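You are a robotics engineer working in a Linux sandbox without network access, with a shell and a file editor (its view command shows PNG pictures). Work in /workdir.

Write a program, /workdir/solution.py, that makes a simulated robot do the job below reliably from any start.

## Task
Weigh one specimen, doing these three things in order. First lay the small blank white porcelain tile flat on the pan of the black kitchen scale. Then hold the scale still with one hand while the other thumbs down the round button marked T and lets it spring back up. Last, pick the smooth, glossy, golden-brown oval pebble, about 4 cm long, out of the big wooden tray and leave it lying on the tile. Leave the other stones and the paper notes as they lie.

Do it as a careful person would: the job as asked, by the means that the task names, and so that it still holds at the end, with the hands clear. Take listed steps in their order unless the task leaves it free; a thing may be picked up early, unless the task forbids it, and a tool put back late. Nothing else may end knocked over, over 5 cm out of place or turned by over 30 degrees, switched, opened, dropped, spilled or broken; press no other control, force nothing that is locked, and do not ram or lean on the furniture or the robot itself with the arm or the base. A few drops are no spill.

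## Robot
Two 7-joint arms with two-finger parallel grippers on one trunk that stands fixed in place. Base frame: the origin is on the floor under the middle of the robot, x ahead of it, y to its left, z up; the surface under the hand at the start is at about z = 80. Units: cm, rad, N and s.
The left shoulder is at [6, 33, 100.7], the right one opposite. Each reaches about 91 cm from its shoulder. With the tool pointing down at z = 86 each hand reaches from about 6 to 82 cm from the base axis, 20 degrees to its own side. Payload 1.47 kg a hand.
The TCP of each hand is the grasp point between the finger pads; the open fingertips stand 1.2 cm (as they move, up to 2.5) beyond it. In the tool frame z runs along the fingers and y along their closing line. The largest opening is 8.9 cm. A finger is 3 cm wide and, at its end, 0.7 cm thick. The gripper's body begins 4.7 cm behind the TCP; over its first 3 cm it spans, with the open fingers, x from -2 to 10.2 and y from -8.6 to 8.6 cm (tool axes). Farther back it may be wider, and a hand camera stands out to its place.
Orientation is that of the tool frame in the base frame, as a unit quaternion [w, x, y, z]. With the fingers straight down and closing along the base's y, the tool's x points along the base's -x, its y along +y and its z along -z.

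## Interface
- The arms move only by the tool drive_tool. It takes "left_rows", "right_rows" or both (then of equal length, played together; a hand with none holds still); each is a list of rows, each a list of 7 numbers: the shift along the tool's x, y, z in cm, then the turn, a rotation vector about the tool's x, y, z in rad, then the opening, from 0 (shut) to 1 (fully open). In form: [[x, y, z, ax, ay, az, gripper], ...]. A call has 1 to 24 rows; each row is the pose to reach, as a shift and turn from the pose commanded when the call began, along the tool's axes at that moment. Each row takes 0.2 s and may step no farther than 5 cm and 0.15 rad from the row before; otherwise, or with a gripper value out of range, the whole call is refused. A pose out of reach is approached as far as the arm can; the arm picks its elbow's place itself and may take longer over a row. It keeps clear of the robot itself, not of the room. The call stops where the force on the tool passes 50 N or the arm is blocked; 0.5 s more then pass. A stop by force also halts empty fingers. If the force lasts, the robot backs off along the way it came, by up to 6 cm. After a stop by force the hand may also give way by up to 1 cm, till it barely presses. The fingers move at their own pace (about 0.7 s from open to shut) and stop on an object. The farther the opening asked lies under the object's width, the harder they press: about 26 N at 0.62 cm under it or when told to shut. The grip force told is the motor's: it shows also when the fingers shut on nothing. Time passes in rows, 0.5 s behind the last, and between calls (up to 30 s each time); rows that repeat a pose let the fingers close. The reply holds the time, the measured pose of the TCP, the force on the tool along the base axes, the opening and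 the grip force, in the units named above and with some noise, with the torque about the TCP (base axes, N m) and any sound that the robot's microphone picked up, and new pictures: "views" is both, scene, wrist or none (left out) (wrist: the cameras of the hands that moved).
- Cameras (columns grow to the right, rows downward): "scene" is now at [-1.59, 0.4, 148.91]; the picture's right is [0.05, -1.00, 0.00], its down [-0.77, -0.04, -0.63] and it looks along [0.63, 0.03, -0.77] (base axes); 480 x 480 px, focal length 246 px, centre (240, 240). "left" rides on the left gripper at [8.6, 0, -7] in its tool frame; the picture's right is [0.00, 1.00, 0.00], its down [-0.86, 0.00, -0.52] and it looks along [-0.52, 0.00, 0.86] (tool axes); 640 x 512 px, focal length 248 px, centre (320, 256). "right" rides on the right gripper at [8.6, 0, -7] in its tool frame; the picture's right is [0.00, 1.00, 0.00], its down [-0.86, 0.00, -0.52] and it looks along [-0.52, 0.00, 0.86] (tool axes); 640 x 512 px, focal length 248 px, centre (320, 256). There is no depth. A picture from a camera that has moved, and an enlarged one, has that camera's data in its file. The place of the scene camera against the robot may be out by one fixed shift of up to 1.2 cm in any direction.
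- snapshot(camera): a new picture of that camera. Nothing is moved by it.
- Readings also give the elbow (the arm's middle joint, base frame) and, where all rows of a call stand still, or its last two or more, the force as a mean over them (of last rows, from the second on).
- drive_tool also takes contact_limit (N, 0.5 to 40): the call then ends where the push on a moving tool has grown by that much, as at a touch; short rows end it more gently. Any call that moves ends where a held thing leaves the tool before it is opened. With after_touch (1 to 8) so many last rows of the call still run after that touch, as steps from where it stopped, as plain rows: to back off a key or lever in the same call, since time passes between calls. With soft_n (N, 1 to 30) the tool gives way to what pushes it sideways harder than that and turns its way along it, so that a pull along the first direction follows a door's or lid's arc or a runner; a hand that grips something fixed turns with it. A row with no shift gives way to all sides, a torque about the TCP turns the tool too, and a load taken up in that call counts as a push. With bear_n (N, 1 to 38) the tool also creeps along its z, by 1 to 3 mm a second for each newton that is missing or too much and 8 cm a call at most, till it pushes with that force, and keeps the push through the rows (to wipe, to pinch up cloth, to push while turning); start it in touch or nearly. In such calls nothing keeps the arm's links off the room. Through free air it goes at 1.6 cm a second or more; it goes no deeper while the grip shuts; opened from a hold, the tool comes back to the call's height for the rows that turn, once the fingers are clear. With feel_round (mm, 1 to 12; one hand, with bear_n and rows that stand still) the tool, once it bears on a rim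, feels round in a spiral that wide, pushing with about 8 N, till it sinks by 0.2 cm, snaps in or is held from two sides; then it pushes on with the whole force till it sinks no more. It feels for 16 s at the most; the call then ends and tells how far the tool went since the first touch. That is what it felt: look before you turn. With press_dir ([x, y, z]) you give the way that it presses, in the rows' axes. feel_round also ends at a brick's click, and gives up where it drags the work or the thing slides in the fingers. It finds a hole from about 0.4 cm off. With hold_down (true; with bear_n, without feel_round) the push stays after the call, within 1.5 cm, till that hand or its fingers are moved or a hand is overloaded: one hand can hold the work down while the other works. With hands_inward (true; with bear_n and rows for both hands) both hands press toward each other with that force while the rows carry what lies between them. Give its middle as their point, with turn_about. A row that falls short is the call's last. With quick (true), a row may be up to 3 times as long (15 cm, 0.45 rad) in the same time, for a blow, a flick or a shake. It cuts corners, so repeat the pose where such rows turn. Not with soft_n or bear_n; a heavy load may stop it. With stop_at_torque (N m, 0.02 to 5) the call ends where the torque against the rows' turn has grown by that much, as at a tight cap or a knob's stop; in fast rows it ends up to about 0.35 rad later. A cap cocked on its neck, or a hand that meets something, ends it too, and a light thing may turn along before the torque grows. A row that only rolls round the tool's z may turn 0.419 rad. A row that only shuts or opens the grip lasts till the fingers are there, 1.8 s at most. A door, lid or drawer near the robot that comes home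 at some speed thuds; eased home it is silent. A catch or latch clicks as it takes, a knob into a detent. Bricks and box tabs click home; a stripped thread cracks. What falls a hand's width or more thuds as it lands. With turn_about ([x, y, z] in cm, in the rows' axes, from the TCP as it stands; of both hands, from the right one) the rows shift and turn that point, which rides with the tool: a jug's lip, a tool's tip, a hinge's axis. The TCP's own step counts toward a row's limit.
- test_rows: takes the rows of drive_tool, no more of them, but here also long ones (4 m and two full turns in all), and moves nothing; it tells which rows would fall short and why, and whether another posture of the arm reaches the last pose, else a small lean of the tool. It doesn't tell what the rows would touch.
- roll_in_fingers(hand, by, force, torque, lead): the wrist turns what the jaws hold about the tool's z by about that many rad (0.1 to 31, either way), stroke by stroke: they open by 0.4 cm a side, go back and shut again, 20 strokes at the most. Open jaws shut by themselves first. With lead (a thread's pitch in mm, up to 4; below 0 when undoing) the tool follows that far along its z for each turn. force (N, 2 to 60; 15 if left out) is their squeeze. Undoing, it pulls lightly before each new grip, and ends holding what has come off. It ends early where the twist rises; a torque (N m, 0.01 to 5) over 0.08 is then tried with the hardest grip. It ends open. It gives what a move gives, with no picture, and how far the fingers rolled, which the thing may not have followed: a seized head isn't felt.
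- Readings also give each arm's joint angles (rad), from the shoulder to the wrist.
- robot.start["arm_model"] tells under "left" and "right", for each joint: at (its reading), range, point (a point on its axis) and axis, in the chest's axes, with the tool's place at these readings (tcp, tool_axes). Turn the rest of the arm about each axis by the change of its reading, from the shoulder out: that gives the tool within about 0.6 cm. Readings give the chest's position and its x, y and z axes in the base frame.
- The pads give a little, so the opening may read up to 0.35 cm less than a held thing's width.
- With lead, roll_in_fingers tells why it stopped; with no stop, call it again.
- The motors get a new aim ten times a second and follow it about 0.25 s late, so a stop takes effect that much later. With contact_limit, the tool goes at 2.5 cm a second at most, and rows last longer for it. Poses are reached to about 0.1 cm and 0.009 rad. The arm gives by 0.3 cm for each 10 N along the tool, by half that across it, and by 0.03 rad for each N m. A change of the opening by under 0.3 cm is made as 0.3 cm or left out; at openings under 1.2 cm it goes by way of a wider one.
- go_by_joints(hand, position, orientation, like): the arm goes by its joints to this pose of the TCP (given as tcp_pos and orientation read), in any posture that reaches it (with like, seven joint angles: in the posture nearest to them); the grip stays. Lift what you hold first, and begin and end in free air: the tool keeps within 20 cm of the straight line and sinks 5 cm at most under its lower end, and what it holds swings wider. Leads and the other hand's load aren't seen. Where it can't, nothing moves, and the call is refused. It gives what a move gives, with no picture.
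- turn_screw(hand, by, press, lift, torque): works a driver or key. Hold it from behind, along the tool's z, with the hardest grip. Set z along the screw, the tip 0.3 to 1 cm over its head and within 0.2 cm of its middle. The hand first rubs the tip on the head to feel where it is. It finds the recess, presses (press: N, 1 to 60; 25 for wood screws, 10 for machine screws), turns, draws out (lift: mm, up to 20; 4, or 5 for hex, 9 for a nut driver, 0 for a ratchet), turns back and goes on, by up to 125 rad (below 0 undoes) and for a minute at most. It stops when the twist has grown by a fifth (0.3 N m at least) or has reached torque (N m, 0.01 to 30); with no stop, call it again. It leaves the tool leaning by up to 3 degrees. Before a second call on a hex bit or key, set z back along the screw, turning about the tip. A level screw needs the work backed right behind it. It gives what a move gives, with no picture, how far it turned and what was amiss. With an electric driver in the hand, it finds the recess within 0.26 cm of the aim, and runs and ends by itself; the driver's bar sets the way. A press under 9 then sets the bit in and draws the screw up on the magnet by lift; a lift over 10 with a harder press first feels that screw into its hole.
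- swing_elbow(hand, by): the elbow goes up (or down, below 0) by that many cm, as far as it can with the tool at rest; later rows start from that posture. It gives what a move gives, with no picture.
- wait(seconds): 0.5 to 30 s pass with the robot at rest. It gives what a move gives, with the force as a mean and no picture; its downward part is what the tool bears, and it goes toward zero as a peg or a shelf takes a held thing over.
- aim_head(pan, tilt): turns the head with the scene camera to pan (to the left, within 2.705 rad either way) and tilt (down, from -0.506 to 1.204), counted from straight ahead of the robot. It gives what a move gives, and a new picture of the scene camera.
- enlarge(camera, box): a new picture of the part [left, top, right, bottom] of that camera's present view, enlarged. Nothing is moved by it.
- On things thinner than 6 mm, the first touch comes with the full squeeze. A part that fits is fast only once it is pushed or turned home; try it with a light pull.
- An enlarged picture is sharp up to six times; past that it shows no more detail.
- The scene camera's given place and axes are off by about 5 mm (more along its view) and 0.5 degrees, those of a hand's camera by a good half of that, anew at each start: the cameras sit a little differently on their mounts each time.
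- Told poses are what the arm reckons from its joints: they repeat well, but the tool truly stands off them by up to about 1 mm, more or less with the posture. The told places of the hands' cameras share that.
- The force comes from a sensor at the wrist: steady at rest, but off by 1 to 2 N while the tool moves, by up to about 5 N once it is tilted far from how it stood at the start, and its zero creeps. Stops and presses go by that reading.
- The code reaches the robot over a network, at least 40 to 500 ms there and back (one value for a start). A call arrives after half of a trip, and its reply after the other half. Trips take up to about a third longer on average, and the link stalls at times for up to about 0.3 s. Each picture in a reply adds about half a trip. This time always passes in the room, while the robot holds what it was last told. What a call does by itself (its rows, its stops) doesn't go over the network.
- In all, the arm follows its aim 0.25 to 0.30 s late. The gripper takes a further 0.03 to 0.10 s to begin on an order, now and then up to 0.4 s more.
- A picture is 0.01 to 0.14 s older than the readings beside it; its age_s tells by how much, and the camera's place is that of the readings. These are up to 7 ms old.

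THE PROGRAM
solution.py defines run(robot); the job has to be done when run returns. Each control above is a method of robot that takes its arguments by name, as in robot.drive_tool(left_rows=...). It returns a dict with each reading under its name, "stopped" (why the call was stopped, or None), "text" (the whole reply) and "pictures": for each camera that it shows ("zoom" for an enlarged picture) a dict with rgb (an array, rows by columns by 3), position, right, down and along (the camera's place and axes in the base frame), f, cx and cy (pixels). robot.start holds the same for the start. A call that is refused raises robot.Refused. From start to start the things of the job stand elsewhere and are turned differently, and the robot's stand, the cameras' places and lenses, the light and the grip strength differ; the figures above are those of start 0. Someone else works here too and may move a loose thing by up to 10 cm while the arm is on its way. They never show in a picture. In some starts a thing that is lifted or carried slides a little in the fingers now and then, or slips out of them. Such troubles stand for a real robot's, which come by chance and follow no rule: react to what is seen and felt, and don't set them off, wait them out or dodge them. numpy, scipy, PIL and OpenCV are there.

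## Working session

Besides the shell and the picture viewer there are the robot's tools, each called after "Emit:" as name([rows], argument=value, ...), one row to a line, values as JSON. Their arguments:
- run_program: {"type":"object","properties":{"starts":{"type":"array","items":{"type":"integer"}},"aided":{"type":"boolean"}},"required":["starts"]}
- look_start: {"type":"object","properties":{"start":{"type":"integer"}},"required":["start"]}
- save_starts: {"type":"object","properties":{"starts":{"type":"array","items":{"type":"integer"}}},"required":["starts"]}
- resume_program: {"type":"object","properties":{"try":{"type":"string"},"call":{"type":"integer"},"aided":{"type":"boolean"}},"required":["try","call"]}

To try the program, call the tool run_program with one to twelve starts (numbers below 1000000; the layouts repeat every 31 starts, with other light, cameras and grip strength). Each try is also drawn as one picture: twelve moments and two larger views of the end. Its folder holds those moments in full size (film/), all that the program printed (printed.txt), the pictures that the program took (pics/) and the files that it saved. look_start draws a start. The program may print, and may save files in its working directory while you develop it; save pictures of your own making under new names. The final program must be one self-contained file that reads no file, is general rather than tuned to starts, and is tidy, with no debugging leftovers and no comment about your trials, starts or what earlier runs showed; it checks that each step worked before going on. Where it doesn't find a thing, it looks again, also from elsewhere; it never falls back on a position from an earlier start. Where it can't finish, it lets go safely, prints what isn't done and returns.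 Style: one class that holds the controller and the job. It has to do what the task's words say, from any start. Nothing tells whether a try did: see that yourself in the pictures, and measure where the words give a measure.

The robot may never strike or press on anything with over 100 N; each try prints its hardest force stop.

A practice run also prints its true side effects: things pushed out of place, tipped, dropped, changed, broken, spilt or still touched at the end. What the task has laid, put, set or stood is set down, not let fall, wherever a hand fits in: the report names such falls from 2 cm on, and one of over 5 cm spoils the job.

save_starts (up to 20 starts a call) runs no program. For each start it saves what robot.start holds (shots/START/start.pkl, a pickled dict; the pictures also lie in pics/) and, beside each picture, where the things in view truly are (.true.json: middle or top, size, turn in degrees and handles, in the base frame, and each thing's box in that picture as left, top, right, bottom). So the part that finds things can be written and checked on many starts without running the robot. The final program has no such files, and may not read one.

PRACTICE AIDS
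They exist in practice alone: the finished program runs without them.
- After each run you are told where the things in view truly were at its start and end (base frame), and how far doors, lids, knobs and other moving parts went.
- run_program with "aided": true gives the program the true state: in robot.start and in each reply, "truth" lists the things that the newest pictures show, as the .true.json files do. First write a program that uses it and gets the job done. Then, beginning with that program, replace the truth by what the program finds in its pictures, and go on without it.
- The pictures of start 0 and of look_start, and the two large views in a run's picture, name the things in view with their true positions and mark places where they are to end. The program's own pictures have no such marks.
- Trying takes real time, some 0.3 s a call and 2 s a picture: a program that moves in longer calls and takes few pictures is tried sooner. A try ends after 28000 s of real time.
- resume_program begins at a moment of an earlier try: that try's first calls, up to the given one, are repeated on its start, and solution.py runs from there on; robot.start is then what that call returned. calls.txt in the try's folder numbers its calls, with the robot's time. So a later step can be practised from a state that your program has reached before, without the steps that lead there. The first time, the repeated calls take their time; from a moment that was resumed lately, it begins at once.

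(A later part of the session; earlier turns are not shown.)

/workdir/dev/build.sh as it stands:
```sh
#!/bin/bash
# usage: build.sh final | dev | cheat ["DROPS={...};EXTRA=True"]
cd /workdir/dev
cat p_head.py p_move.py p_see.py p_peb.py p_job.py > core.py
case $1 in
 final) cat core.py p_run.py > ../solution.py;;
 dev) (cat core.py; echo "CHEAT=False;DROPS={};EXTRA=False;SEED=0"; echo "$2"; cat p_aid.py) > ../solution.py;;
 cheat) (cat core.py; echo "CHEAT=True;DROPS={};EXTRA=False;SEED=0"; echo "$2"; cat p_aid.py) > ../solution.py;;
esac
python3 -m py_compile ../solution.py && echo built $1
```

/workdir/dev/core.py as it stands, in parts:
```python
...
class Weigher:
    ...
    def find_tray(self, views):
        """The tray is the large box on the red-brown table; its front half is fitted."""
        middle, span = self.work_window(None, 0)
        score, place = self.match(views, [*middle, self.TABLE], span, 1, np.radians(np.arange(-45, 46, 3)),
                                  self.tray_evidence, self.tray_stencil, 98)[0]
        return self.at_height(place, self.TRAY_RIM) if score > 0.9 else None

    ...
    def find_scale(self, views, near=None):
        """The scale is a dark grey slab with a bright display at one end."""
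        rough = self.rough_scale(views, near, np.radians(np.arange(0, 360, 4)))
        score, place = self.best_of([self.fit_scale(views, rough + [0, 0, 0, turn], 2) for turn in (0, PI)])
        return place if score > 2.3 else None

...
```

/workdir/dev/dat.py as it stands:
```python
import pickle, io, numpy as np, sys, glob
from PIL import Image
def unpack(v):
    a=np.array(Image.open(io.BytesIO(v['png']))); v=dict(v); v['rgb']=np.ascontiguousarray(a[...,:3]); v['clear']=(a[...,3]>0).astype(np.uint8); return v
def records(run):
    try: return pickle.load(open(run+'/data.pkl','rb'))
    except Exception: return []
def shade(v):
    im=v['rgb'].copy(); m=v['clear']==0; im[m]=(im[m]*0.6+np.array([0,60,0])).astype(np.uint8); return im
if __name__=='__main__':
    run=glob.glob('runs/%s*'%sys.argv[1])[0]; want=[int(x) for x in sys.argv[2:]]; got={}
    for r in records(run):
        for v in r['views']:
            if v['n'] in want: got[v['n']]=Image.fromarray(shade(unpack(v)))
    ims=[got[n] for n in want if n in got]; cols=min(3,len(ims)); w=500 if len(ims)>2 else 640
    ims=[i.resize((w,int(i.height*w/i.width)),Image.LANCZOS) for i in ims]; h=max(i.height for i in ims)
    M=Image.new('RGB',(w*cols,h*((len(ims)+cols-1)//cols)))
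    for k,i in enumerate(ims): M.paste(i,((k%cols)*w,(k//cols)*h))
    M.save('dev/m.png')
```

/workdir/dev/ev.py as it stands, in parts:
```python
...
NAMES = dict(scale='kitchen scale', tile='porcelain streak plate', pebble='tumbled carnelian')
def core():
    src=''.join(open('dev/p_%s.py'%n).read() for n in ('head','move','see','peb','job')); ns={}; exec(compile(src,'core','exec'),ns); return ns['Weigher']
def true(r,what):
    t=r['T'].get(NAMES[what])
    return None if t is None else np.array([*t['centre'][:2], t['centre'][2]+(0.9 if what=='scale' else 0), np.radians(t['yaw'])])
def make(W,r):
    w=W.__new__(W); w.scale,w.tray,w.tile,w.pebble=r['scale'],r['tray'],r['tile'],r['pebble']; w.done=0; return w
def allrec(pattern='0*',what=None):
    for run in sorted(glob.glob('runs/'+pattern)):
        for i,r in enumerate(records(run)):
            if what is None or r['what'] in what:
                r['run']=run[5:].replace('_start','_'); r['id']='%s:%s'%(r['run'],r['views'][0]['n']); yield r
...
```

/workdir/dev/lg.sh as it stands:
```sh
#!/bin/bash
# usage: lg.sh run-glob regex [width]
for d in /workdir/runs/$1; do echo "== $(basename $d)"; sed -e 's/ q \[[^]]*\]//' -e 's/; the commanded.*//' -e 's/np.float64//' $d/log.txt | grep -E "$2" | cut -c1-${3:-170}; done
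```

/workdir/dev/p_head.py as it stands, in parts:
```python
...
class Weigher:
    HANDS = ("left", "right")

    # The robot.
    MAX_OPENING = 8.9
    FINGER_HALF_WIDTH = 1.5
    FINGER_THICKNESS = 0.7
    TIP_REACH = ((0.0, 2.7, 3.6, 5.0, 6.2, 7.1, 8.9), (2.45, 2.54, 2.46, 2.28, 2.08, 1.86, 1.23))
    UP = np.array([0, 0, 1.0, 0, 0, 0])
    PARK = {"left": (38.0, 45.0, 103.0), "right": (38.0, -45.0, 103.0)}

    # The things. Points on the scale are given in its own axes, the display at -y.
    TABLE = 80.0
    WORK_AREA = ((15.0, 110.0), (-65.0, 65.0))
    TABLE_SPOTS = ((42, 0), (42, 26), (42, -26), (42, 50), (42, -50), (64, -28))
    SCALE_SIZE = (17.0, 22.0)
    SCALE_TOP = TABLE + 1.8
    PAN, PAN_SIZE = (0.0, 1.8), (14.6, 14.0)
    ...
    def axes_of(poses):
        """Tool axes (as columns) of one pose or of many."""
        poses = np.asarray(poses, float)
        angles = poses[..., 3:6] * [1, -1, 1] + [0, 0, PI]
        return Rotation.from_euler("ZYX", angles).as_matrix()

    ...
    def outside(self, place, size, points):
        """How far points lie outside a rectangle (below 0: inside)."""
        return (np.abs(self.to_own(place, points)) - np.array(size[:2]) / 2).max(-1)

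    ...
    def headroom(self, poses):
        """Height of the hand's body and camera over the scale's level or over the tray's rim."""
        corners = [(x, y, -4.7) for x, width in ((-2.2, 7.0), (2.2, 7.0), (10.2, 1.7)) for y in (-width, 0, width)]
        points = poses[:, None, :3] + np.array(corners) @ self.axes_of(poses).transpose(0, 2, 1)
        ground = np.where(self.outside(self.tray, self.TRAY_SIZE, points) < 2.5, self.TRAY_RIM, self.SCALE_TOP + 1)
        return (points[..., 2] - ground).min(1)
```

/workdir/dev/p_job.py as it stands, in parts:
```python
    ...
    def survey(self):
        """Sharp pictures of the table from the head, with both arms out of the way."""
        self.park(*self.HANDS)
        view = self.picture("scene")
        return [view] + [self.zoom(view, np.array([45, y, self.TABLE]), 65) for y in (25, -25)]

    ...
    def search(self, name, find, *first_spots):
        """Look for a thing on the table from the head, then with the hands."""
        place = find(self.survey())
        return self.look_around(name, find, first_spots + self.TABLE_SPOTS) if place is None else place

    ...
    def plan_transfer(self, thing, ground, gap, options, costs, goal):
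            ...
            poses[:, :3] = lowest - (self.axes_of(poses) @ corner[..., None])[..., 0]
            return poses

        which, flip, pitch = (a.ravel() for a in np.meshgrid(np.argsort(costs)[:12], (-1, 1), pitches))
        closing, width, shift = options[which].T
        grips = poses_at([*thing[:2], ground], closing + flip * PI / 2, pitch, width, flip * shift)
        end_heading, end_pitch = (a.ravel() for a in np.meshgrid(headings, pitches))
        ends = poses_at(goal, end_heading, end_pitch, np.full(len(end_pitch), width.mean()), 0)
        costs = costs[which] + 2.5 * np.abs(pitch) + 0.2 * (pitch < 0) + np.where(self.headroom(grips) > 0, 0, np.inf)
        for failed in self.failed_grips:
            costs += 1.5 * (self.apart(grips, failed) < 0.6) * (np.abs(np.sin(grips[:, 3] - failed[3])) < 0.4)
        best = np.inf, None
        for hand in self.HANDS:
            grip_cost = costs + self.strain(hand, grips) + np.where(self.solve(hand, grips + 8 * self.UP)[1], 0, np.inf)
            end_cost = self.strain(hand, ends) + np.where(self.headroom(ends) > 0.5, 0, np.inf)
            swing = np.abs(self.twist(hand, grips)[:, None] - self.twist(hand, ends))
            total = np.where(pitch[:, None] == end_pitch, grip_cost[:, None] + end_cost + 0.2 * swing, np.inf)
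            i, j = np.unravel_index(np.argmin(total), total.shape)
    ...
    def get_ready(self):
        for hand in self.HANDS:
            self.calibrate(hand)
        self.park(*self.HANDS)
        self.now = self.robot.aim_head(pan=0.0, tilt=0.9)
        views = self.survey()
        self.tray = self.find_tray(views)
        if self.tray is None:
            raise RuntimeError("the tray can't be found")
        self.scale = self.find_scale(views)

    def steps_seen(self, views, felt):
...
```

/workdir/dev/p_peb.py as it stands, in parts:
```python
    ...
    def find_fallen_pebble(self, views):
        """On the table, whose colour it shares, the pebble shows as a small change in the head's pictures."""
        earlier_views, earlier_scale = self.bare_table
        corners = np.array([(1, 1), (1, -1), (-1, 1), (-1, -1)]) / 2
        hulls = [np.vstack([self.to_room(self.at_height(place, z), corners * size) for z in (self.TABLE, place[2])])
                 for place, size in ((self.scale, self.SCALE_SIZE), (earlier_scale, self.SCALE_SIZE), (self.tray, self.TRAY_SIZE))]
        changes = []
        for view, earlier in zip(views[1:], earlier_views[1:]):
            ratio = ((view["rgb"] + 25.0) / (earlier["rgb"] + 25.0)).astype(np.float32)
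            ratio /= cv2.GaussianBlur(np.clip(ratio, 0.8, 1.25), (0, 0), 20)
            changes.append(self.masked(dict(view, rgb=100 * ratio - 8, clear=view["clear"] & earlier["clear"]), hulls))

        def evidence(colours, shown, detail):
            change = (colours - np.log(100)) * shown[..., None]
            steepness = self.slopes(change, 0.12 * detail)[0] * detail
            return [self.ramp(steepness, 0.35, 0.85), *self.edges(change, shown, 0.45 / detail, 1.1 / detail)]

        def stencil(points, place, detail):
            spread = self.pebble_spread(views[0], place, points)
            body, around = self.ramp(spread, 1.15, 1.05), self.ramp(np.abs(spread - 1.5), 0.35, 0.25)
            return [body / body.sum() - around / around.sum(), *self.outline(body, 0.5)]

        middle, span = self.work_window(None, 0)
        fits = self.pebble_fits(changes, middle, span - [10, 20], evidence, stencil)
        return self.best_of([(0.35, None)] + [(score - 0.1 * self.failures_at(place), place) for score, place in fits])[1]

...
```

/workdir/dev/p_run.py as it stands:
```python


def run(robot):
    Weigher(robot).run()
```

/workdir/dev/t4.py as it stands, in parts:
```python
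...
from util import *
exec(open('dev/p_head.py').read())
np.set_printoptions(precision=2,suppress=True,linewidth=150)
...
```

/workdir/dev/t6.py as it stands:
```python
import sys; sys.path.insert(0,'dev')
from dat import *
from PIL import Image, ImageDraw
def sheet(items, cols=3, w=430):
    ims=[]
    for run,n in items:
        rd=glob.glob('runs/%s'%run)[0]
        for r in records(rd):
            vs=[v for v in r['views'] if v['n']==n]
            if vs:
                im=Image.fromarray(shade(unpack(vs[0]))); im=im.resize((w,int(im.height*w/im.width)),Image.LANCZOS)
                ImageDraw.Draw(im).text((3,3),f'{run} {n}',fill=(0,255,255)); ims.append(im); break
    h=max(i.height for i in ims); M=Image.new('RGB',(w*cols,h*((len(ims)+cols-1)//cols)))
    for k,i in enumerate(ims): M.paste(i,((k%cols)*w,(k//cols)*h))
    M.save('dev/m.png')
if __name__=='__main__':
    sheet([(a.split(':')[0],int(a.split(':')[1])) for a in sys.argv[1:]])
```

```bash
cd /workdir; cat > dev/t23.py <<'E'
import sys; sys.path.insert(0,'dev')
from ev import *
for run in sys.argv[1:]:
    last={}; print('==',run)
    for r in allrec(run):
        for n,t in r['T'].items():
            if n in NAMES.values(): continue
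            p=np.array([*t['centre'],t.get('yaw',0),t.get('tilt',0)],float)
            if n in last:
                d=p-last[n]; d[3]=(d[3]+180)%360-180
                if np.abs(d[:3]).max()>0.4 or abs(d[3])>6 or abs(d[4])>6: print(r['id'],r['time'],n,d,t.get('size')); last[n]=p
            else: last[n]=p
E
python3 dev/t23.py 011_start13 011_start14 011_start38 011_start15 011_start32; python3 dev/t6.py 011_start14:54 011_start14:63 011_start38:47 011_start15:56 011_start32:46 011_start14:45
```

```text
== 011_start13Traceback (most recent call last):
  File "/workdir/dev/t23.py", line 8, in <module>
    p=np.array([*t['centre'],t.get('yaw',0),t.get('tilt',0)],float)
                 ~^^^^^^^^^^
KeyError: 'centre'
```

View /workdir/dev/m.png

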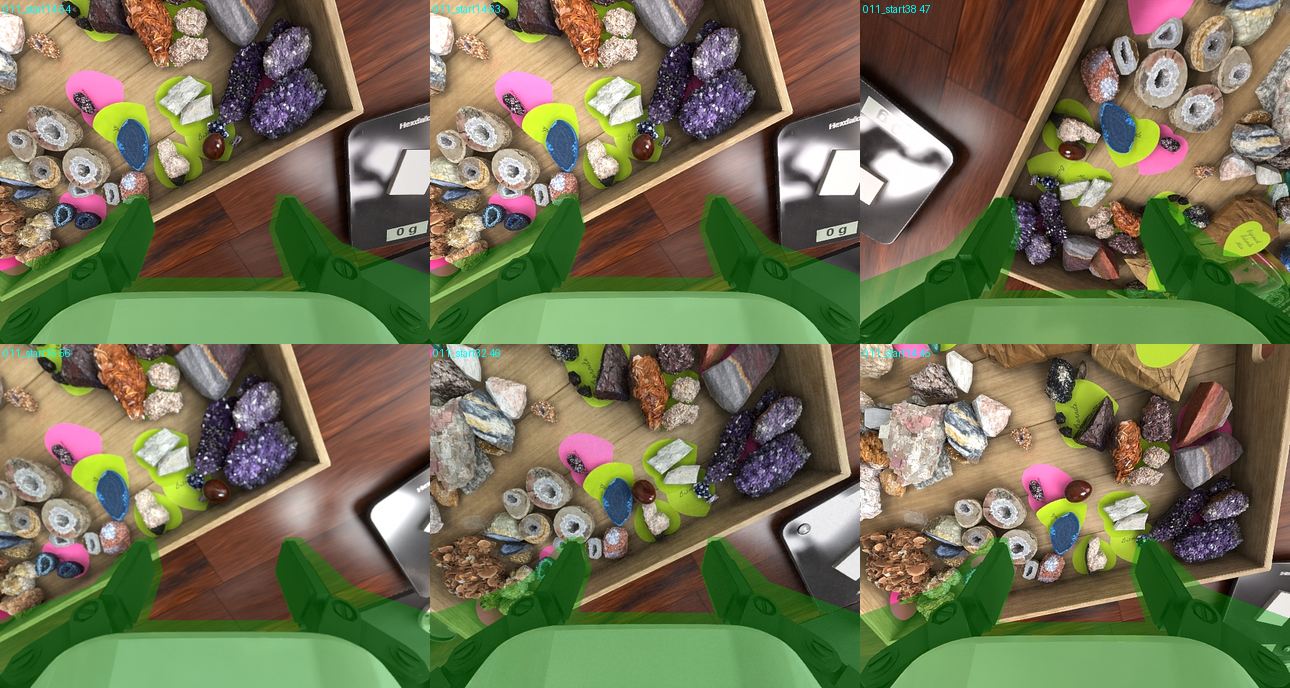

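```bash
cd /workdir; sed -i "s/if n in NAMES.values(): continue/if n in NAMES.values() or 'centre' not in t: continue/" dev/t23.py; python3 dev/t23.py 011_start13 011_start14 011_start38 011_start15 011_start32 | cut -c1-170; dev/lg.sh 011_start15 "." 200 | awk '/lay_pebble 267.6/,/lay_pebble 306.1/' | grep -A8 ">> close_on"; dev/lg.sh 011_start15 "<< close_on|<< plan_tr" 130 | tail -34 | paste - - | cut -c1-110
```

```text
== 011_start13
011_13:39 237.0 peach stilbite on basalt [-0.1  0.5  0.   2.   0. ] [3.4, 6.7, 2.4]
== 011_start14
011_14:65 315.4 bismuth crystal [0.7 0.4 0.  0.  0. ] [2.3, 3.0, 1.5]
011_14:65 315.4 small bismuth bar [0.  0.5 0.  6.  2. ] [2.0, 1.1, 0.7]
== 011_start38
011_38:39 261.6 alabaster slab [  0.   -0.4   0.  -35.    0. ] [5.1, 2.7, 1.2]
011_38:39 261.6 white magnesite slab [  0.5   0.    0.  -11.    0. ] [5.9, 2.9, 1.3]
011_38:39 261.6 peach stilbite on basalt [ 0.   0.6  0.  20.   0. ] [3.4, 6.7, 2.4]
== 011_start15
== 011_start32
011_32:39 201.5 alabaster slab [ -0.5   0.2   0.  -17.    0. ] [5.1, 2.7, 1.2]
011_32:48 233.0 peach stilbite on basalt [-0.1  0.3  0.   7.   0. ] [3.4, 6.7, 2.4]
>> close_on 289.8 
   . drive l 292.0 [59.79, -0.7, 88.61] F [0.4, 0.3, 1.0] w 5.0 ["stopped in row 4 (left hand): the force on the tool changed by as much as was asked
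<< close_on False
>> put_down 292.0 
   . drive l 293.9 [59.75, -0.72, 94.64] F [-0.1, 0.3, 0.2] w 5.0 
<< lay_pebble False
>> check 293.9 (2,)
   . drive l 297.5 [37.81, 45.01, 102.77] F [-0.2, 0.1, 0.4] w 5.0 
   . drive r 300.6 [35.99, -30.32, 100.39] F [0.4, -0.1, 0.2] w 8.84 
<< close_on False	<< plan_transfer ('right', array([ 42.5 , -27.9 ,  84.18,   0.79,   0.  ,   0.  ]), (5.0), a
<< plan_transfer ('right', array([ 43.1 , -27.25,  84.18,   0.79,   0.  ,   0.  ]), (5.0), array([ 40.39, -27.
<< plan_transfer ('left', array([72.62,  8.36, 83.68,  0.  ,  0.15,  0.  ]), (3.8), array([ 40.3 , -27.55,  85
<< plan_transfer ('left', array([60.35, -0.82, 83.72, -0.26,  0.15,  0.  ]), (3.4234485537247377), array([ 40.
<< plan_transfer ('left', array([ 20.82, -43.02,  83.17,   4.45,   0.45,   0.  ]), (3.0), array([ 40.4 , -27.0
<< plan_transfer ('left', array([59.68, -0.74, 83.74,  0.  ,  0.15,  0.  ]), (3.2186953878862163), array([ 39.
<< plan_transfer ('right', array([60.29, -0.8 , 83.56,  0.26,  0.  ,  0.  ]), (3.0601324974102555), array([ 40
<< plan_transfer ('right', array([60.9 , -0.49, 83.56,  0.52,  0.  ,  0.  ]), (3.0), array([ 41.15, -27.19,  8
<< plan_transfer ('left', array([58.97, -0.74, 83.96,  0.  ,  0.6 ,  0.  ]), (3.2186953878862163), array([ 39.
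<< plan_transfer ('left', array([59.72, -0.49, 83.51, -0.52,  0.  ,  0.  ]), (3.616628264005025), array([ 40.0
<< plan_transfer ('left', array([60.35, -0.75, 83.72, -0.26,  0.15,  0.  ]), (3.4234485537247377), array([ 40.
<< plan_transfer ('right', array([60.29, -0.84, 83.56,  0.79,  0.  ,  0.  ]), (3.0601324974102555), array([ 40
<< plan_transfer ('left', array([59.65, -0.84, 83.74,  0.  ,  0.15,  0.  ]), (3.2186953878862163), array([ 39.
<< plan_transfer ('left', array([60.34, -0.88, 83.69, -0.79,  0.15,  0.  ]), (3.7517448071922046), array([ 40.
<< plan_transfer ('right', array([60.29, -0.84, 83.56,  0.26,  0.  ,  0.  ]), (3.0601324974102555), array([ 40
<< plan_transfer ('left', array([59.66, -1.2 , 83.97,  0.52,  0.6 ,  0.  ]), (3.0), array([ 39.84, -27.01,  85
<< plan_transfer ('right', array([60.9 , -0.49, 83.56,  0.52,  0.  ,  0.  ]), (3.0), array([ 41.05, -27.04,  8
```

```bash
cd /workdir; grep -c "held thing" runs/01[01]*/log.txt | tr '\n' ' '; dev/build.sh dev
```

```text
runs/010_start10/log.txt:1 runs/010_start11/log.txt:0 runs/010_start12/log.txt:0 runs/010_start9/log.txt:0 runs/011_start13/log.txt:0 runs/011_start14/log.txt:2 runs/011_start15/log.txt:0 runs/011_start32/log.txt:0 runs/011_start38/log.txt:0 built dev
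```

Emit:
run_program(starts=[1,7,5,33,34,35], aided=true)

```text
start 1: the program ran to its end; ended at 261 s after 135 calls; force stops 0; side effects: none; picture: runs/012_start1/film.png
truly, at the start (base frame, cm): porcelain streak plate middle [48.4, 33.3, 80.3], turned 173.0 degrees; kitchen scale pan top [39.9, -21.4, 81.8], turned 96.0 degrees; kitchen scale middle [41.7, -21.2, 80.9], turned 96.0 degrees; kitchen scale tare button middle [49.7, -14.8, 81.9], slid to -0.0 (shut 0.0, open 0.2); tumbled carnelian middle [72.3, 3.1, 82.0], turned -90.0 degrees; big amethyst cluster middle [61.2, -12.3, 82.9], turned -90.0 degrees; pale amethyst middle [65.9, -14.1, 82.9], turned -90.0 degrees; long dark amethyst middle [65.5, -9.1, 82.4], turned -90.0 degrees; steel pin magnet middle [64.0, -44.0, 81.3], turned -90.0 degrees; green bismuth note middle [62.4, -3.0, 80.8], its own corners [[60.1, -0.7, 80.9], [59.6, -4.9, 80.8], [64.8, -5.7, 80.8], [64.6, -0.3, 80.8]], 100% lying open; dark blue dyed geode half middle [61.1, 19.9, 81.7], turned -90.0 degrees; grey and purple jasper middle [71.9, -12.9, 82.2], turned -90.0 degrees; red agate geode middle [61.5, 10.5, 81.9], turned -90.0 degrees; alabaster slab middle [65.9, -3.0, 81.4], turned -90.0 degrees; narrow geode half middle [62.6, 13.2, 81.7], turned -90.0 degrees; round desert rose middle [60.5, 31.0, 82.7], turned -90.0 degrees
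truly, at the end (base frame, cm): porcelain streak plate middle [39.9, -21.7, 82.1], turned 135.0 degrees; kitchen scale pan top [39.9, -21.4, 81.8], turned 96.0 degrees; kitchen scale middle [41.7, -21.2, 80.9], turned 96.0 degrees; kitchen scale tare button middle [49.7, -14.8, 81.9], slid to -0.0 (shut 0.0, open 0.2); tumbled carnelian middle [39.8, -21.6, 83.5], turned -135.0 degrees; curled pink heart note middle [61.5, 35.6, 81.6], its own corners [[59.4, 36.1, 83.6], [59.4, 33.7, 80.8], [64.0, 34.4, 80.8], [64.0, 36.2, 82.8]], 62% lying open; round desert rose middle [60.5, 31.0, 82.7], turned -90.0 degrees; steel pin magnet middle [64.0, -44.0, 81.3], turned -90.0 degrees; magnifying glass middle [63.0, 55.0, 80.9], turned -82.0 degrees; gypsum fan middle [63.3, 29.4, 82.3], turned -90.0 degrees; nail brush middle [61.0, -66.0, 81.7], turned -80.0 degrees; small gypsum fan middle [64.2, 26.5, 82.0], turned -90.0 degrees; big desert rose middle [67.9, 31.4, 83.4], turned -90.0 degrees; dark blue dyed geode half middle [61.1, 19.9, 81.7], turned -90.0 degrees; teal dyed geode half middle [63.7, 22.2, 81.7], turned -90.0 degrees; trigger spray bottle middle [58.0, 78.0, 91.2], turned -90.0 degrees
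truly, parts that move: kitchen scale tare button slides from 0 (shut) to 2 (open) mm: -0 at the start, -0 to 2 on the way, -0 at the end; spray bottle trigger turns from 0 (shut) to 20 (open) degrees: -0 at the start, -0 to -0 on the way, -0 at the end
Done: the pebble lies on the tile, on the tared scale.

start 7: the program ran to its end; ended at 204 s after 94 calls; force stops 0; side effects: none; picture: runs/012_start7/film.png
truly, at the start (base frame, cm): porcelain streak plate middle [30.1, 27.1, 80.3], turned 9.0 degrees; kitchen scale pan top [34.0, -6.8, 81.8], turned 165.0 degrees; kitchen scale middle [34.5, -5.1, 80.9], turned 165.0 degrees; kitchen scale tare button middle [31.3, 4.6, 81.9], slid to -0.0 (shut 0.0, open 0.2); tumbled carnelian middle [67.3, 13.1, 82.0], turned -90.0 degrees; dark blue dyed geode half middle [56.1, 29.9, 81.7], turned -90.0 degrees; round desert rose middle [55.5, 41.0, 82.7], turned -90.0 degrees; teal dyed geode half middle [58.7, 32.2, 81.7], turned -90.0 degrees; gypsum fan middle [58.4, 39.4, 82.3], turned -90.0 degrees; pink geodes note middle [57.5, 30.3, 80.8], its own corners [[54.6, 32.6, 80.8], [55.4, 27.7, 80.8], [59.7, 27.7, 80.8], [60.5, 32.6, 80.8]], 100% lying open; small gypsum fan middle [59.3, 36.5, 82.0], turned -90.0 degrees; narrow geode half middle [57.6, 23.2, 81.7], turned -90.0 degrees; red agate geode middle [56.5, 20.5, 81.9], turned -90.0 degrees; small grey geode half middle [60.4, 26.9, 81.6], turned -90.0 degrees; curled pink heart note middle [56.5, 45.6, 81.6], its own corners [[54.4, 46.1, 83.6], [54.4, 43.7, 80.8], [59.0, 44.4, 80.8], [59.0, 46.2, 82.8]], 62% lying open; brown chalcedony nodule middle [62.8, 34.3, 82.2], turned -90.0 degrees
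truly, at the end (base frame, cm): porcelain streak plate middle [36.3, -14.8, 82.1], turned -31.0 degrees; kitchen scale pan top [36.3, -14.9, 81.8], turned 163.0 degrees; kitchen scale middle [36.8, -13.1, 80.9], turned 163.0 degrees; kitchen scale tare button middle [34.0, -3.3, 81.9], slid to -0.0 (shut 0.0, open 0.2); tumbled carnelian middle [36.3, -14.7, 83.5], turned -134.0 degrees; round desert rose middle [55.5, 41.0, 82.7], turned -90.0 degrees; curled pink heart note middle [56.5, 45.6, 81.6], its own corners [[54.4, 46.1, 83.6], [54.4, 43.7, 80.8], [59.0, 44.4, 80.8], [59.0, 46.2, 82.8]], 62% lying open; nail brush middle [56.0, -56.0, 81.7], turned -80.0 degrees; gypsum fan middle [58.4, 39.4, 82.3], turned -90.0 degrees; small gypsum fan middle [59.3, 36.5, 82.0], turned -90.0 degrees; dark blue dyed geode half middle [56.1, 29.9, 81.7], turned -90.0 degrees; teal dyed geode half middle [58.7, 32.2, 81.7], turned -90.0 degrees; steel pin magnet middle [59.0, -34.0, 81.3], turned -90.0 degrees; big desert rose middle [62.9, 41.4, 83.4], turned -90.0 degrees; pink geodes note middle [57.5, 30.3, 80.8], its own corners [[54.6, 32.6, 80.8], [55.4, 27.7, 80.8], [59.7, 27.7, 80.8], [60.5, 32.6, 80.8]], 100% lying open; microfibre cloth middle [38.0, -70.1, 80.3], its own corners [[21.5, -53.1, 80.3], [21.3, -85.5, 80.4], [53.6, -86.3, 80.3], [53.8, -54.0, 80.5]], 100% lying open
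truly, parts that move: kitchen scale tare button slides from 0 (shut) to 2 (open) mm: -0 at the start, -0 to 2 on the way, -0 at the end
Done: the pebble lies on the tile, on the tared scale.

start 5: the program ran to its end; ended at 167 s after 77 calls; force stops 0; side effects: none; picture: runs/012_start5/film.png
truly, at the start (base frame, cm): porcelain streak plate middle [46.5, 25.7, 80.3], turned -169.0 degrees; kitchen scale pan top [47.1, -31.5, 81.8], turned -89.0 degrees; kitchen scale middle [45.3, -31.5, 80.9], turned -89.0 degrees; kitchen scale tare button middle [36.8, -37.1, 81.9], slid to -0.0 (shut 0.0, open 0.2); tumbled carnelian middle [77.3, 3.1, 82.0], turned -90.0 degrees; red agate geode middle [66.5, 10.5, 81.9], turned -90.0 degrees; peach stilbite on basalt middle [66.8, 3.2, 82.0], turned -90.0 degrees; narrow geode half middle [67.6, 13.2, 81.7], turned -90.0 degrees; green stilbite note middle [66.2, 3.4, 80.8], its own corners [[64.0, 6.4, 80.8], [63.9, 0.6, 80.8], [69.1, 1.6, 80.8], [68.8, 5.5, 80.8]], 100% lying open; dark blue dyed geode half middle [66.1, 19.9, 81.7], turned -90.0 degrees; pink geodes note middle [67.5, 20.3, 80.8], its own corners [[64.6, 22.6, 80.8], [65.4, 17.7, 80.8], [69.7, 17.7, 80.8], [70.5, 22.6, 80.8]], 100% lying open; small grey geode half middle [70.4, 16.9, 81.6], turned -90.0 degrees; wide pink geode half middle [72.2, 13.1, 82.2], turned -90.0 degrees; green bismuth note middle [67.4, -3.0, 80.8], its own corners [[65.1, -0.7, 80.9], [64.6, -4.9, 80.8], [69.8, -5.7, 80.8], [69.6, -0.3, 80.8]], 100% lying open; teal dyed geode half middle [68.7, 22.2, 81.7], turned -90.0 degrees; bismuth crystal middle [67.2, -4.4, 81.6], turned -90.0 degrees
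truly, at the end (base frame, cm): porcelain streak plate middle [47.2, -31.5, 82.1], turned 135.0 degrees; kitchen scale pan top [47.1, -31.5, 81.8], turned -89.0 degrees; kitchen scale middle [45.3, -31.5, 80.9], turned -89.0 degrees; kitchen scale tare button middle [36.8, -37.1, 81.9], slid to -0.0 (shut 0.0, open 0.2); tumbled carnelian middle [47.2, -31.7, 83.5], turned -113.0 degrees; round desert rose middle [65.5, 31.0, 82.7], turned -90.0 degrees; curled pink heart note middle [66.5, 35.6, 81.6], its own corners [[64.4, 36.1, 83.6], [64.4, 33.7, 80.8], [69.0, 34.4, 80.8], [69.0, 36.2, 82.8]], 62% lying open; magnifying glass middle [68.0, 55.0, 80.9], turned -82.0 degrees; gypsum fan middle [68.3, 29.4, 82.3], turned -90.0 degrees; small gypsum fan middle [69.2, 26.5, 82.0], turned -90.0 degrees; microfibre cloth middle [48.0, -80.1, 80.3], its own corners [[31.5, -63.2, 80.3], [31.3, -95.5, 80.4], [63.6, -96.3, 80.3], [63.8, -64.0, 80.5]], 100% lying open; dark blue dyed geode half middle [66.1, 19.9, 81.7], turned -90.0 degrees; big desert rose middle [72.9, 31.4, 83.4], turned -90.0 degrees; teal dyed geode half middle [68.7, 22.2, 81.7], turned -90.0 degrees; pink geodes note middle [67.5, 20.3, 80.8], its own corners [[64.6, 22.6, 80.8], [65.4, 17.7, 80.8], [69.7, 17.7, 80.8], [70.5, 22.6, 80.8]], 100% lying open
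truly, parts that move: kitchen scale tare button slides from 0 (shut) to 2 (open) mm: -0 at the start, -0 to 2 on the way, -0 at the end
Done: the pebble lies on the tile, on the tared scale.

start 33: the program ran to its end; ended at 245 s after 124 calls; force stops 0; side effects: none; picture: runs/012_start33/film.png
truly, at the start (base frame, cm): porcelain streak plate middle [37.4, 27.1, 80.3], turned 29.0 degrees; kitchen scale pan top [35.0, -32.1, 81.8], turned 158.0 degrees; kitchen scale middle [35.7, -30.4, 80.9], turned 158.0 degrees; kitchen scale tare button middle [33.9, -20.4, 81.9], slid to -0.0 (shut 0.0, open 0.2); tumbled carnelian middle [72.3, 3.1, 82.0], turned -90.0 degrees; big amethyst cluster middle [61.2, -12.3, 82.9], turned -90.0 degrees; pale amethyst middle [65.9, -14.1, 82.9], turned -90.0 degrees; red agate geode middle [61.5, 10.5, 81.9], turned -90.0 degrees; peach stilbite on basalt middle [61.8, 3.2, 82.0], turned -90.0 degrees; narrow geode half middle [62.6, 13.2, 81.7], turned -90.0 degrees; dark blue dyed geode half middle [61.1, 19.9, 81.7], turned -90.0 degrees; green stilbite note middle [61.2, 3.4, 80.8], its own corners [[59.0, 6.4, 80.8], [58.9, 0.6, 80.8], [64.1, 1.6, 80.8], [63.8, 5.5, 80.8]], 100% lying open; long dark amethyst middle [65.5, -9.1, 82.4], turned -90.0 degrees; bismuth crystal middle [62.2, -4.4, 81.6], turned -90.0 degrees; pink geodes note middle [62.5, 20.3, 80.8], its own corners [[59.6, 22.6, 80.8], [60.4, 17.7, 80.8], [64.7, 17.7, 80.8], [65.5, 22.6, 80.8]], 100% lying open; green bismuth note middle [62.4, -3.0, 80.8], its own corners [[60.1, -0.7, 80.9], [59.6, -4.9, 80.8], [64.8, -5.7, 80.8], [64.6, -0.3, 80.8]], 100% lying open
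truly, at the end (base frame, cm): porcelain streak plate middle [35.3, -32.3, 82.1], turned -30.0 degrees; kitchen scale pan top [35.0, -32.1, 81.8], turned 158.0 degrees; kitchen scale middle [35.7, -30.4, 80.9], turned 158.0 degrees; kitchen scale tare button middle [33.9, -20.4, 81.9], slid to -0.0 (shut 0.0, open 0.2); tumbled carnelian middle [35.3, -32.4, 83.5], turned -135.0 degrees; curled pink heart note middle [61.5, 35.6, 81.6], its own corners [[59.4, 36.1, 83.6], [59.4, 33.7, 80.8], [64.0, 34.4, 80.8], [64.0, 36.2, 82.8]], 62% lying open; round desert rose middle [60.5, 31.0, 82.7], turned -90.0 degrees; magnifying glass middle [63.0, 55.0, 80.9], turned -82.0 degrees; gypsum fan middle [63.3, 29.4, 82.3], turned -90.0 degrees; nail brush middle [61.0, -66.0, 81.7], turned -80.0 degrees; small gypsum fan middle [64.2, 26.5, 82.0], turned -90.0 degrees; big desert rose middle [67.9, 31.4, 83.4], turned -90.0 degrees; dark blue dyed geode half middle [61.1, 19.9, 81.7], turned -90.0 degrees; teal dyed geode half middle [63.7, 22.2, 81.7], turned -90.0 degrees; trigger spray bottle middle [58.0, 78.0, 91.2], turned -90.0 degrees; spray bottle trigger middle [58.0, 81.1, 98.0], turned to -0.0 degrees (shut 0.0, open 20.0)
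truly, parts that move: kitchen scale tare button slides from 0 (shut) to 2 (open) mm: -0 at the start, -0 to 2 on the way, -0 at the end; spray bottle trigger turns from 0 (shut) to 20 (open) degrees: -0 at the start, -0 to -0 on the way, -0 at the end
Done: the pebble lies on the tile, on the tared scale.

start 34: the program ran to its end; ended at 167 s after 73 calls; force stops 0; side effects: none; picture: runs/012_start34/film.png
truly, at the start (base frame, cm): porcelain streak plate middle [34.2, 3.6, 80.3], turned 160.0 degrees; kitchen scale pan top [38.5, -19.7, 81.8], turned -113.0 degrees; kitchen scale middle [36.8, -19.0, 80.9], turned -113.0 degrees; kitchen scale tare button middle [26.7, -20.7, 81.9], slid to -0.0 (shut 0.0, open 0.2); tumbled carnelian middle [72.3, 8.1, 82.0], turned -90.0 degrees; peach stilbite on basalt middle [61.8, 8.2, 82.0], turned -90.0 degrees; green stilbite note middle [61.2, 8.4, 80.8], its own corners [[59.0, 11.4, 80.8], [58.9, 5.6, 80.8], [64.1, 6.6, 80.8], [63.8, 10.5, 80.8]], 100% lying open; red agate geode middle [61.5, 15.5, 81.9], turned -90.0 degrees; bismuth crystal middle [62.2, 0.6, 81.6], turned -90.0 degrees; green bismuth note middle [62.4, 2.0, 80.8], its own corners [[60.1, 4.3, 80.9], [59.6, 0.1, 80.8], [64.8, -0.7, 80.8], [64.6, 4.7, 80.8]], 100% lying open; big amethyst cluster middle [61.2, -7.3, 82.9], turned -90.0 degrees; narrow geode half middle [62.6, 18.2, 81.7], turned -90.0 degrees; alabaster slab middle [65.9, 2.0, 81.4], turned -90.0 degrees; long dark amethyst middle [65.5, -4.1, 82.4], turned -90.0 degrees; dark blue dyed geode half middle [61.1, 24.9, 81.7], turned -90.0 degrees; blue agate slice middle [66.4, 11.5, 81.1], turned -90.0 degrees
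truly, at the end (base frame, cm): porcelain streak plate middle [38.6, -19.7, 82.1], turned 150.0 degrees; kitchen scale pan top [38.5, -19.7, 81.8], turned -113.0 degrees; kitchen scale middle [36.8, -19.0, 80.9], turned -113.0 degrees; kitchen scale tare button middle [26.7, -20.7, 81.9], slid to -0.0 (shut 0.0, open 0.2); tumbled carnelian middle [38.6, -19.6, 83.5], turned -119.0 degrees; round desert rose middle [60.5, 36.0, 82.7], turned -90.0 degrees; curled pink heart note middle [61.5, 40.6, 81.6], its own corners [[59.4, 41.1, 83.6], [59.4, 38.7, 80.8], [64.0, 39.4, 80.8], [64.0, 41.2, 82.8]], 62% lying open; gypsum fan middle [63.3, 34.4, 82.3], turned -90.0 degrees; nail brush middle [61.0, -61.0, 81.7], turned -80.0 degrees; magnifying glass middle [63.0, 60.0, 80.9], turned -82.0 degrees; small gypsum fan middle [64.2, 31.5, 82.0], turned -90.0 degrees; dark blue dyed geode half middle [61.1, 24.9, 81.7], turned -90.0 degrees; teal dyed geode half middle [63.7, 27.2, 81.7], turned -90.0 degrees; big desert rose middle [67.9, 36.4, 83.4], turned -90.0 degrees; microfibre cloth middle [43.0, -75.1, 80.3], its own corners [[26.5, -58.1, 80.3], [26.3, -90.5, 80.4], [58.6, -91.3, 80.3], [58.8, -59.0, 80.5]], 100% lying open; pink geodes note middle [62.5, 25.3, 80.8], its own corners [[59.6, 27.6, 80.8], [60.4, 22.7, 80.8], [64.7, 22.7, 80.8], [65.5, 27.6, 80.8]], 100% lying open
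truly, parts that move: kitchen scale tare button slides from 0 (shut) to 2 (open) mm: -0 at the start, -0 to 2 on the way, -0 at the end
Done: the pebble lies on the tile, on the tared scale.

start 35: the program ran to its end; ended at 181 s after 75 calls; force stops 0; side effects: none; picture: runs/012_start35/film.png
truly, at the start (base frame, cm): porcelain streak plate middle [31.2, 14.7, 80.3], turned 81.0 degrees; kitchen scale pan top [43.0, -31.2, 81.8], turned 143.0 degrees; kitchen scale middle [44.1, -29.8, 80.9], turned 143.0 degrees; kitchen scale tare button middle [44.9, -19.6, 81.9], slid to -0.0 (shut 0.0, open 0.2); tumbled carnelian middle [72.3, 8.1, 82.0], turned -90.0 degrees; peach stilbite on basalt middle [61.8, 8.2, 82.0], turned -90.0 degrees; green stilbite note middle [61.2, 8.4, 80.8], its own corners [[59.0, 11.4, 80.8], [58.9, 5.6, 80.8], [64.1, 6.6, 80.8], [63.8, 10.5, 80.8]], 100% lying open; red agate geode middle [61.5, 15.5, 81.9], turned -90.0 degrees; bismuth crystal middle [62.2, 0.6, 81.6], turned -90.0 degrees; green bismuth note middle [62.4, 2.0, 80.8], its own corners [[60.1, 4.3, 80.9], [59.6, 0.1, 80.8], [64.8, -0.7, 80.8], [64.6, 4.7, 80.8]], 100% lying open; narrow geode half middle [62.6, 18.2, 81.7], turned -90.0 degrees; big amethyst cluster middle [61.2, -7.3, 82.9], turned -90.0 degrees; dark blue dyed geode half middle [61.1, 24.9, 81.7], turned -90.0 degrees; alabaster slab middle [65.9, 2.0, 81.4], turned -90.0 degrees; blue agate slice middle [66.4, 11.5, 81.1], turned -90.0 degrees; long dark amethyst middle [65.5, -4.1, 82.4], turned -90.0 degrees
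truly, at the end (base frame, cm): porcelain streak plate middle [43.1, -31.2, 82.1], turned 15.0 degrees; kitchen scale pan top [43.0, -31.2, 81.8], turned 143.0 degrees; kitchen scale middle [44.1, -29.8, 80.9], turned 143.0 degrees; kitchen scale tare button middle [44.9, -19.6, 81.9], slid to -0.0 (shut 0.0, open 0.2); tumbled carnelian middle [43.1, -31.2, 83.5], turned -135.0 degrees; round desert rose middle [60.5, 36.0, 82.7], turned -90.0 degrees; curled pink heart note middle [61.5, 40.6, 81.6], its own corners [[59.4, 41.1, 83.6], [59.4, 38.7, 80.8], [64.0, 39.4, 80.8], [64.0, 41.2, 82.8]], 62% lying open; gypsum fan middle [63.3, 34.4, 82.3], turned -90.0 degrees; nail brush middle [61.0, -61.0, 81.7], turned -80.0 degrees; magnifying glass middle [63.0, 60.0, 80.9], turned -82.0 degrees; small gypsum fan middle [64.2, 31.5, 82.0], turned -90.0 degrees; dark blue dyed geode half middle [61.1, 24.9, 81.7], turned -90.0 degrees; teal dyed geode half middle [63.7, 27.2, 81.7], turned -90.0 degrees; big desert rose middle [67.9, 36.4, 83.4], turned -90.0 degrees; microfibre cloth middle [43.0, -75.1, 80.3], its own corners [[26.5, -58.1, 80.3], [26.3, -90.5, 80.4], [58.6, -91.3, 80.3], [58.8, -59.0, 80.5]], 100% lying open; pink geodes note middle [62.5, 25.3, 80.8], its own corners [[59.6, 27.6, 80.8], [60.4, 22.7, 80.8], [64.7, 22.7, 80.8], [65.5, 27.6, 80.8]], 100% lying open
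truly, parts that move: kitchen scale tare button slides from 0 (shut) to 2 (open) mm: -0 at the start, -0 to 2 on the way, -0 at the end
Done: the pebble lies on the tile, on the tared scale.
```

```bash
cd /workdir; dev/lg.sh '012*' "held thing|<< close_on False|<< lift False|<< set_down False|>> lay|>> tare|SEE zero|SEE moved [0-9]+ True|got None.*tilt [1-9]|push_tile|<< come_down_on_scale False|<< push False" 130 | awk '{printf "%s | ", $0} /^==/{print ""} END{print ""}' | sed 's/== /\n== /g; s/   \. drive//g; s/stopped in row//g' | cut -c1-1100; dev/lg.sh '010_start10' "held thing" 140;  dev/lg.sh '011_start14' "held thing" 140
```

```text
== 012_start1 | 
>> lay_tile 23.6  |  l 46.3 [48.28, 33.18, 85.4] F [-0.1, -0.2, -0.2] w 1.49 [' 5 (left hand): the held thing left the tool | << lift False | >> lay_tile 52.6  | << close_on False | >> lay_tile 80.3  |  l 107.1 [37.21, -18.51, 85.91] F [0.0, 0.3, -0.2] w 2.2 [' 17 (left hand): the held thing left the tool | << set_down False | >> lay_tile 110.6  |  r 135.2 [37.96, -18.24, 87.21] F [0.0, -0.2, 0.0] w 0.0 [' 5 (right hand): the held thing left the tool | << lift False | >> lay_tile 138.7  | >> tare 173.7  | SEE zero True | >> lay_pebble 211.5  | 
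== 012_start33 | 
>> lay_tile 24.6  |  r 52.6 [35.44, 9.66, 85.95] F [-0.1, 0.0, -0.7] w 0.0 [' 7 (right hand): the held thing left the tool | << set_down False | >> lay_tile 57.7  |  r 85.9 [33.49, -9.03, 85.93] F [0.2, 0.2, -0.1] w 0.0 [' 7 (right hand): the held thing left the tool | << set_down False | >> lay_tile 90.5  |  r 116.2 [31.61, -30.08, 85.82] F [0.0, 0.0, -0.5] w 0.0 [' 11 (right hand): the held thing left the tool | << set_down False | >> lay_tile 119.8  | >> tare 154.2  | SEE zero True | >> lay_pebble 192.6  | 
== 012_start34 | 
>> lay_tile 27.1  | >> tare 70.4  | SEE zero True | >> lay_pebble 110.4  | 
== 012_start35 | 
>> lay_tile 27.2  | >> tare 73.8  | SEE zero True | >> lay_pebble 119.0  | 
== 012_start5 | 
>> lay_tile 34.5  | >> tare 74.6  | SEE zero True | >> lay_pebble 115.6  | 
== 012_start7 | 
>> lay_tile 36.7  |  r 65.1 [30.25, 8.93, 85.84] F [0.1, 0.2, 0.1] w 0.0 [' 8 (right hand): the held thing left the tool | << set_down False | >> lay_tile 73.2  | >> tare 113.1  | SEE zero True | >> lay_pebble 152.2  | 
== 010_start10
   . drive r 66.3 [39.61, -13.89, 85.9] F [-0.1, 0.0, 0.1] w 1.68 ['stopped in row 15 (right hand): the held thing left the tool
== 011_start14
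   . drive r 59.2 [40.31, -15.43, 86.04] F [-0.1, 0.2, 0.2] w 0.0 ['stopped in row 13 (right hand): the held thing left the tool
   . drive r 87.1 [40.09, -11.17, 87.34] F [-0.3, 0.3, 0.0] w 2.11 ['stopped in row 5 (right hand): the held thing left the tool
```

```bash
cd /workdir; python3 - <<'E'
def sub(p, old, new):
    s=open(p).read(); assert s.count(old)==1,(p,old,s.count(old)); open(p,'w').write(s.replace(old,new))
H='dev/p_head.py'
s=open(H).read()
s+='''
    def meets_tray_wall(self, grips, widths):
        """Whether the open fingers would touch the tray's wall on their way down to these grips."""
        corners = np.array([(x, y, z) for x in (-1, 1) for y in (-1, 1) for z in (2.3, 0.5, -1.5, -3.5)])
        sizes = np.stack([np.full(len(widths), self.FINGER_HALF_WIDTH), widths / 2 + 1.8, np.ones(len(widths))], 1)
        points = grips[:, None, :3] + (corners * sizes[:, None]) @ self.axes_of(grips).transpose(0, 2, 1)
        at_wall = np.abs(self.outside(self.tray, self.TRAY_SIZE, points) + 0.3) < 1.0
        return (at_wall & (points[..., 2] < self.TRAY_RIM + 0.5)).any(1)
'''
open(H,'w').write(s)
sub(H,'''    PARK = {''','''    HEAD_AIMS = ((0.0, 0.9), (0.15, 0.78), (-0.15, 0.78))
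    PARK = {''')
J='dev/p_job.py'
sub(J,'''        costs = costs[which] + 2.5 * np.abs(pitch) + 0.2 * (pitch < 0) + np.where(self.headroom(grips) > 0, 0, np.inf)
''','''        costs = (costs[which] + 2.5 * np.abs(pitch) + 0.2 * (pitch < 0) + 4 * self.meets_tray_wall(grips, width)
                 + np.where(self.headroom(grips) > 0, 0, np.inf))
''')
sub(J,'''        self.now = self.robot.aim_head(pan=0.0, tilt=0.9)
        views = self.survey()
        self.tray = self.find_tray(views)
        if self.tray is None:
            raise RuntimeError("the tray can't be found")
        self.scale = self.find_scale(views)
''','''        for pan, tilt in self.HEAD_AIMS:
            self.now = self.robot.aim_head(pan=pan, tilt=tilt)
            views = self.survey()
            self.tray = self.find_tray(views)
            if self.tray is not None:
                self.scale = self.find_scale(views)
                return
        raise RuntimeError("the tray can't be found")
''')
sub('dev/p_peb.py','[(0.35, None)]','[(0.42, None)]')
E
ls shots | tr '\n' ' '; echo; cat > dev/e_tray.py <<'E'
import sys; sys.path.insert(0,'dev')
from ev import *
W=core(); seen=set()
for r in allrec(sys.argv[1],['scale']):
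    st=r['run'].split('_')[1]
    if st in seen or len(r['views'])!=3: continue
    seen.add(st); w=make(W,r); sc=[]; m=w.match
    def mm(*a,**k):
        x=m(*a,**k); sc.append(x[0][0]); return x
    w.match=mm; t=w.find_tray([unpack(v) for v in r['views']]); p=true(r,'pebble')
    print(st,'%.2f'%sc[0],None if t is None or p is None else np.r_[p[:2]-t[:2],np.degrees(t[3])],end=' | ')
E
python3 dev/e_tray.py '0[01]*'; echo; for w in scale tile pebble; do echo $w; cat runs/01*/log.txt | grep "SEE $w" | grep -v "got None" | python3 -c "
import sys,re
h=[];wv=[]
for l in sys.stdin:
    m=re.search(r'score ([-\d.]+)',l); (h if 'scene' in l else wv).append(float(m.group(1)))
print(' head',sorted(h)[:8],len(h)); print(' wrist',sorted(wv)[:12],len(wv))"; done
```

```text
0 1 10 11 12 13 14 15 2 3 4 5 6 7 8 9 
0 1.69 [-12.2  -8.9   0. ] | 1 1.55 [-12.2  -6.9   0. ] | 5 1.73 [-13.2  -7.9   0. ] | 7 1.79 [-11.2  -5.9   0. ] | 2 1.52 [-11.2  -6.9   0. ] | 3 1.63 [-14.2  -7.9   0. ] | 4 1.73 [-13.2  -7.9   0. ] | 6 1.65 [-13.2  -8.9   0. ] | 8 1.70 [-12.2  -8.9   0. ] | 10 1.72 [-12.2  -8.9   0. ] | 11 1.61 [-13.2  -6.9   0. ] | 12 1.46 [-12.2  -5.9   0. ] | 9 1.69 [-11.2  -7.9   0. ] | 13 1.69 [-12.2  -7.9   0. ] | 14 1.62 [-13.2  -7.9   0. ] | 15 1.76 [-11.2  -6.9   0. ] | 32 1.55 [-12.2  -6.9   0. ] | 38 1.69 [-11.2  -7.9   0. ] | 33 1.76 [-12.2  -5.9   0. ] | 34 1.80 [-11.2  -5.9   0. ] | 35 1.69 [-14.2  -7.9   0. ] | 
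scale
 head [3.32, 3.33, 3.42, 3.43, 3.63, 3.64, 3.66, 3.69] 15
 wrist [2.31, 2.32, 2.34, 2.34, 2.35, 2.36, 2.36, 2.36, 2.37, 2.38, 2.39, 2.39] 118
tile
 head [1.44, 1.53, 1.54, 1.59, 1.6, 1.61, 1.63, 1.63] 59
 wrist [1.13, 1.13, 1.16, 1.22, 1.23, 1.3, 1.36, 1.39, 1.44, 1.45, 1.51, 1.52] 202
pebble
 head [1.21, 1.46, 1.62, 1.62, 1.64, 1.64, 1.7, 1.7] 16
 wrist [1.25, 1.25, 1.28, 1.29, 1.32, 1.33, 1.34, 1.34, 1.35, 1.36, 1.38, 1.38] 108
```

```bash
cd /workdir; dev/lg.sh '01*' "SEE scale" 150 | grep -v scene | awk '/^==/{printf "\n%s: ",$2; next} {s=$(NF-2); if ($0 ~ /got None/) s=s"(None)"; printf "%s ", s}'; echo; dev/lg.sh '01*' "SEE scale.*score 2\.[34]" 150 | grep -v "^==" | head -8
```

```text
010_start10: 3.43 3.45 3.4 3.48 3.37 3.32 
010_start11: 3.25 3.26 3.0 3.21 3.31 3.29 3.27 3.3 3.36 
010_start12: 3.57 3.27 3.4 3.37 3.36 
010_start9: 3.44 3.61 3.26 3.29 3.53 3.62 3.5 3.39 
011_start13: 3.27 3.0 3.0 3.11 3.12 3.09 3.2 3.16 
011_start14: 3.55 3.37 3.36 3.54 3.58 3.56 3.47 3.31 3.48 3.5 
011_start15: 2.44 2.23(None) 2.56 2.31 2.36 2.34 2.35 2.45 2.89 2.39 2.28(None) 2.49 2.38 2.36 2.55 2.57 2.39 2.34 2.39 2.37 2.36 2.32 2.55 2.4 2.63 
011_start32: 3.63 3.42 3.56 3.5 3.38 3.47 3.48 3.69 
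011_start38: 3.45 3.28 3.3 3.35 3.74 3.76 3.42 3.54 
012_start1: 3.38 3.37 3.41 3.45 3.44 3.4 3.37 3.46 
012_start33: 3.17 3.06 3.09 2.98 2.98 3.29 3.23 
012_start34: 3.25 3.15 3.18 3.25 
012_start35: 3.56 3.52 3.55 3.54 
012_start5: 2.91 3.11 3.27 2.82 
012_start7: 3.55 3.37 3.51 3.37 3.62 3.53 
SEE scale [('right', 6)] got [ 38.5  -27.75  81.8    4.92] err [ 0.    0.15 -0.    0.01] score 2.44 tilt 0
SEE scale [('right', 19)] got [ 38.5  -27.75  81.8    4.92] err [ 0.    0.15 -0.    0.01] score 2.31 tilt 0
SEE scale [('right', 25)] got [ 38.62 -27.62  81.8    4.92] err [ 0.12  0.27 -0.    0.03] score 2.36 tilt 0
SEE scale [('right', 32)] got [ 38.62 -27.62  81.8    4.92] err [ 0.12  0.27 -0.    0.03] score 2.34 tilt 0
SEE scale [('right', 35)] got [ 38.62 -27.62  81.8    4.92] err [ 0.12  0.27 -0.    0.03] score 2.35 tilt 0
SEE scale [('right', 36)] got [ 38.62 -27.88  81.8    4.92] err [ 0.12  0.02 -0.    0.03] score 2.45 tilt 0
SEE scale [('right', 48)] got [ 38.62 -27.62  81.8    4.92] err [ 0.12  0.27 -0.    0.03] score 2.39 tilt 0
SEE scale [('right', 59)] got [ 38.62 -27.88  81.8    4.92] err [ 0.12  0.02 -0.    0.03] score 2.49 tilt 0
```

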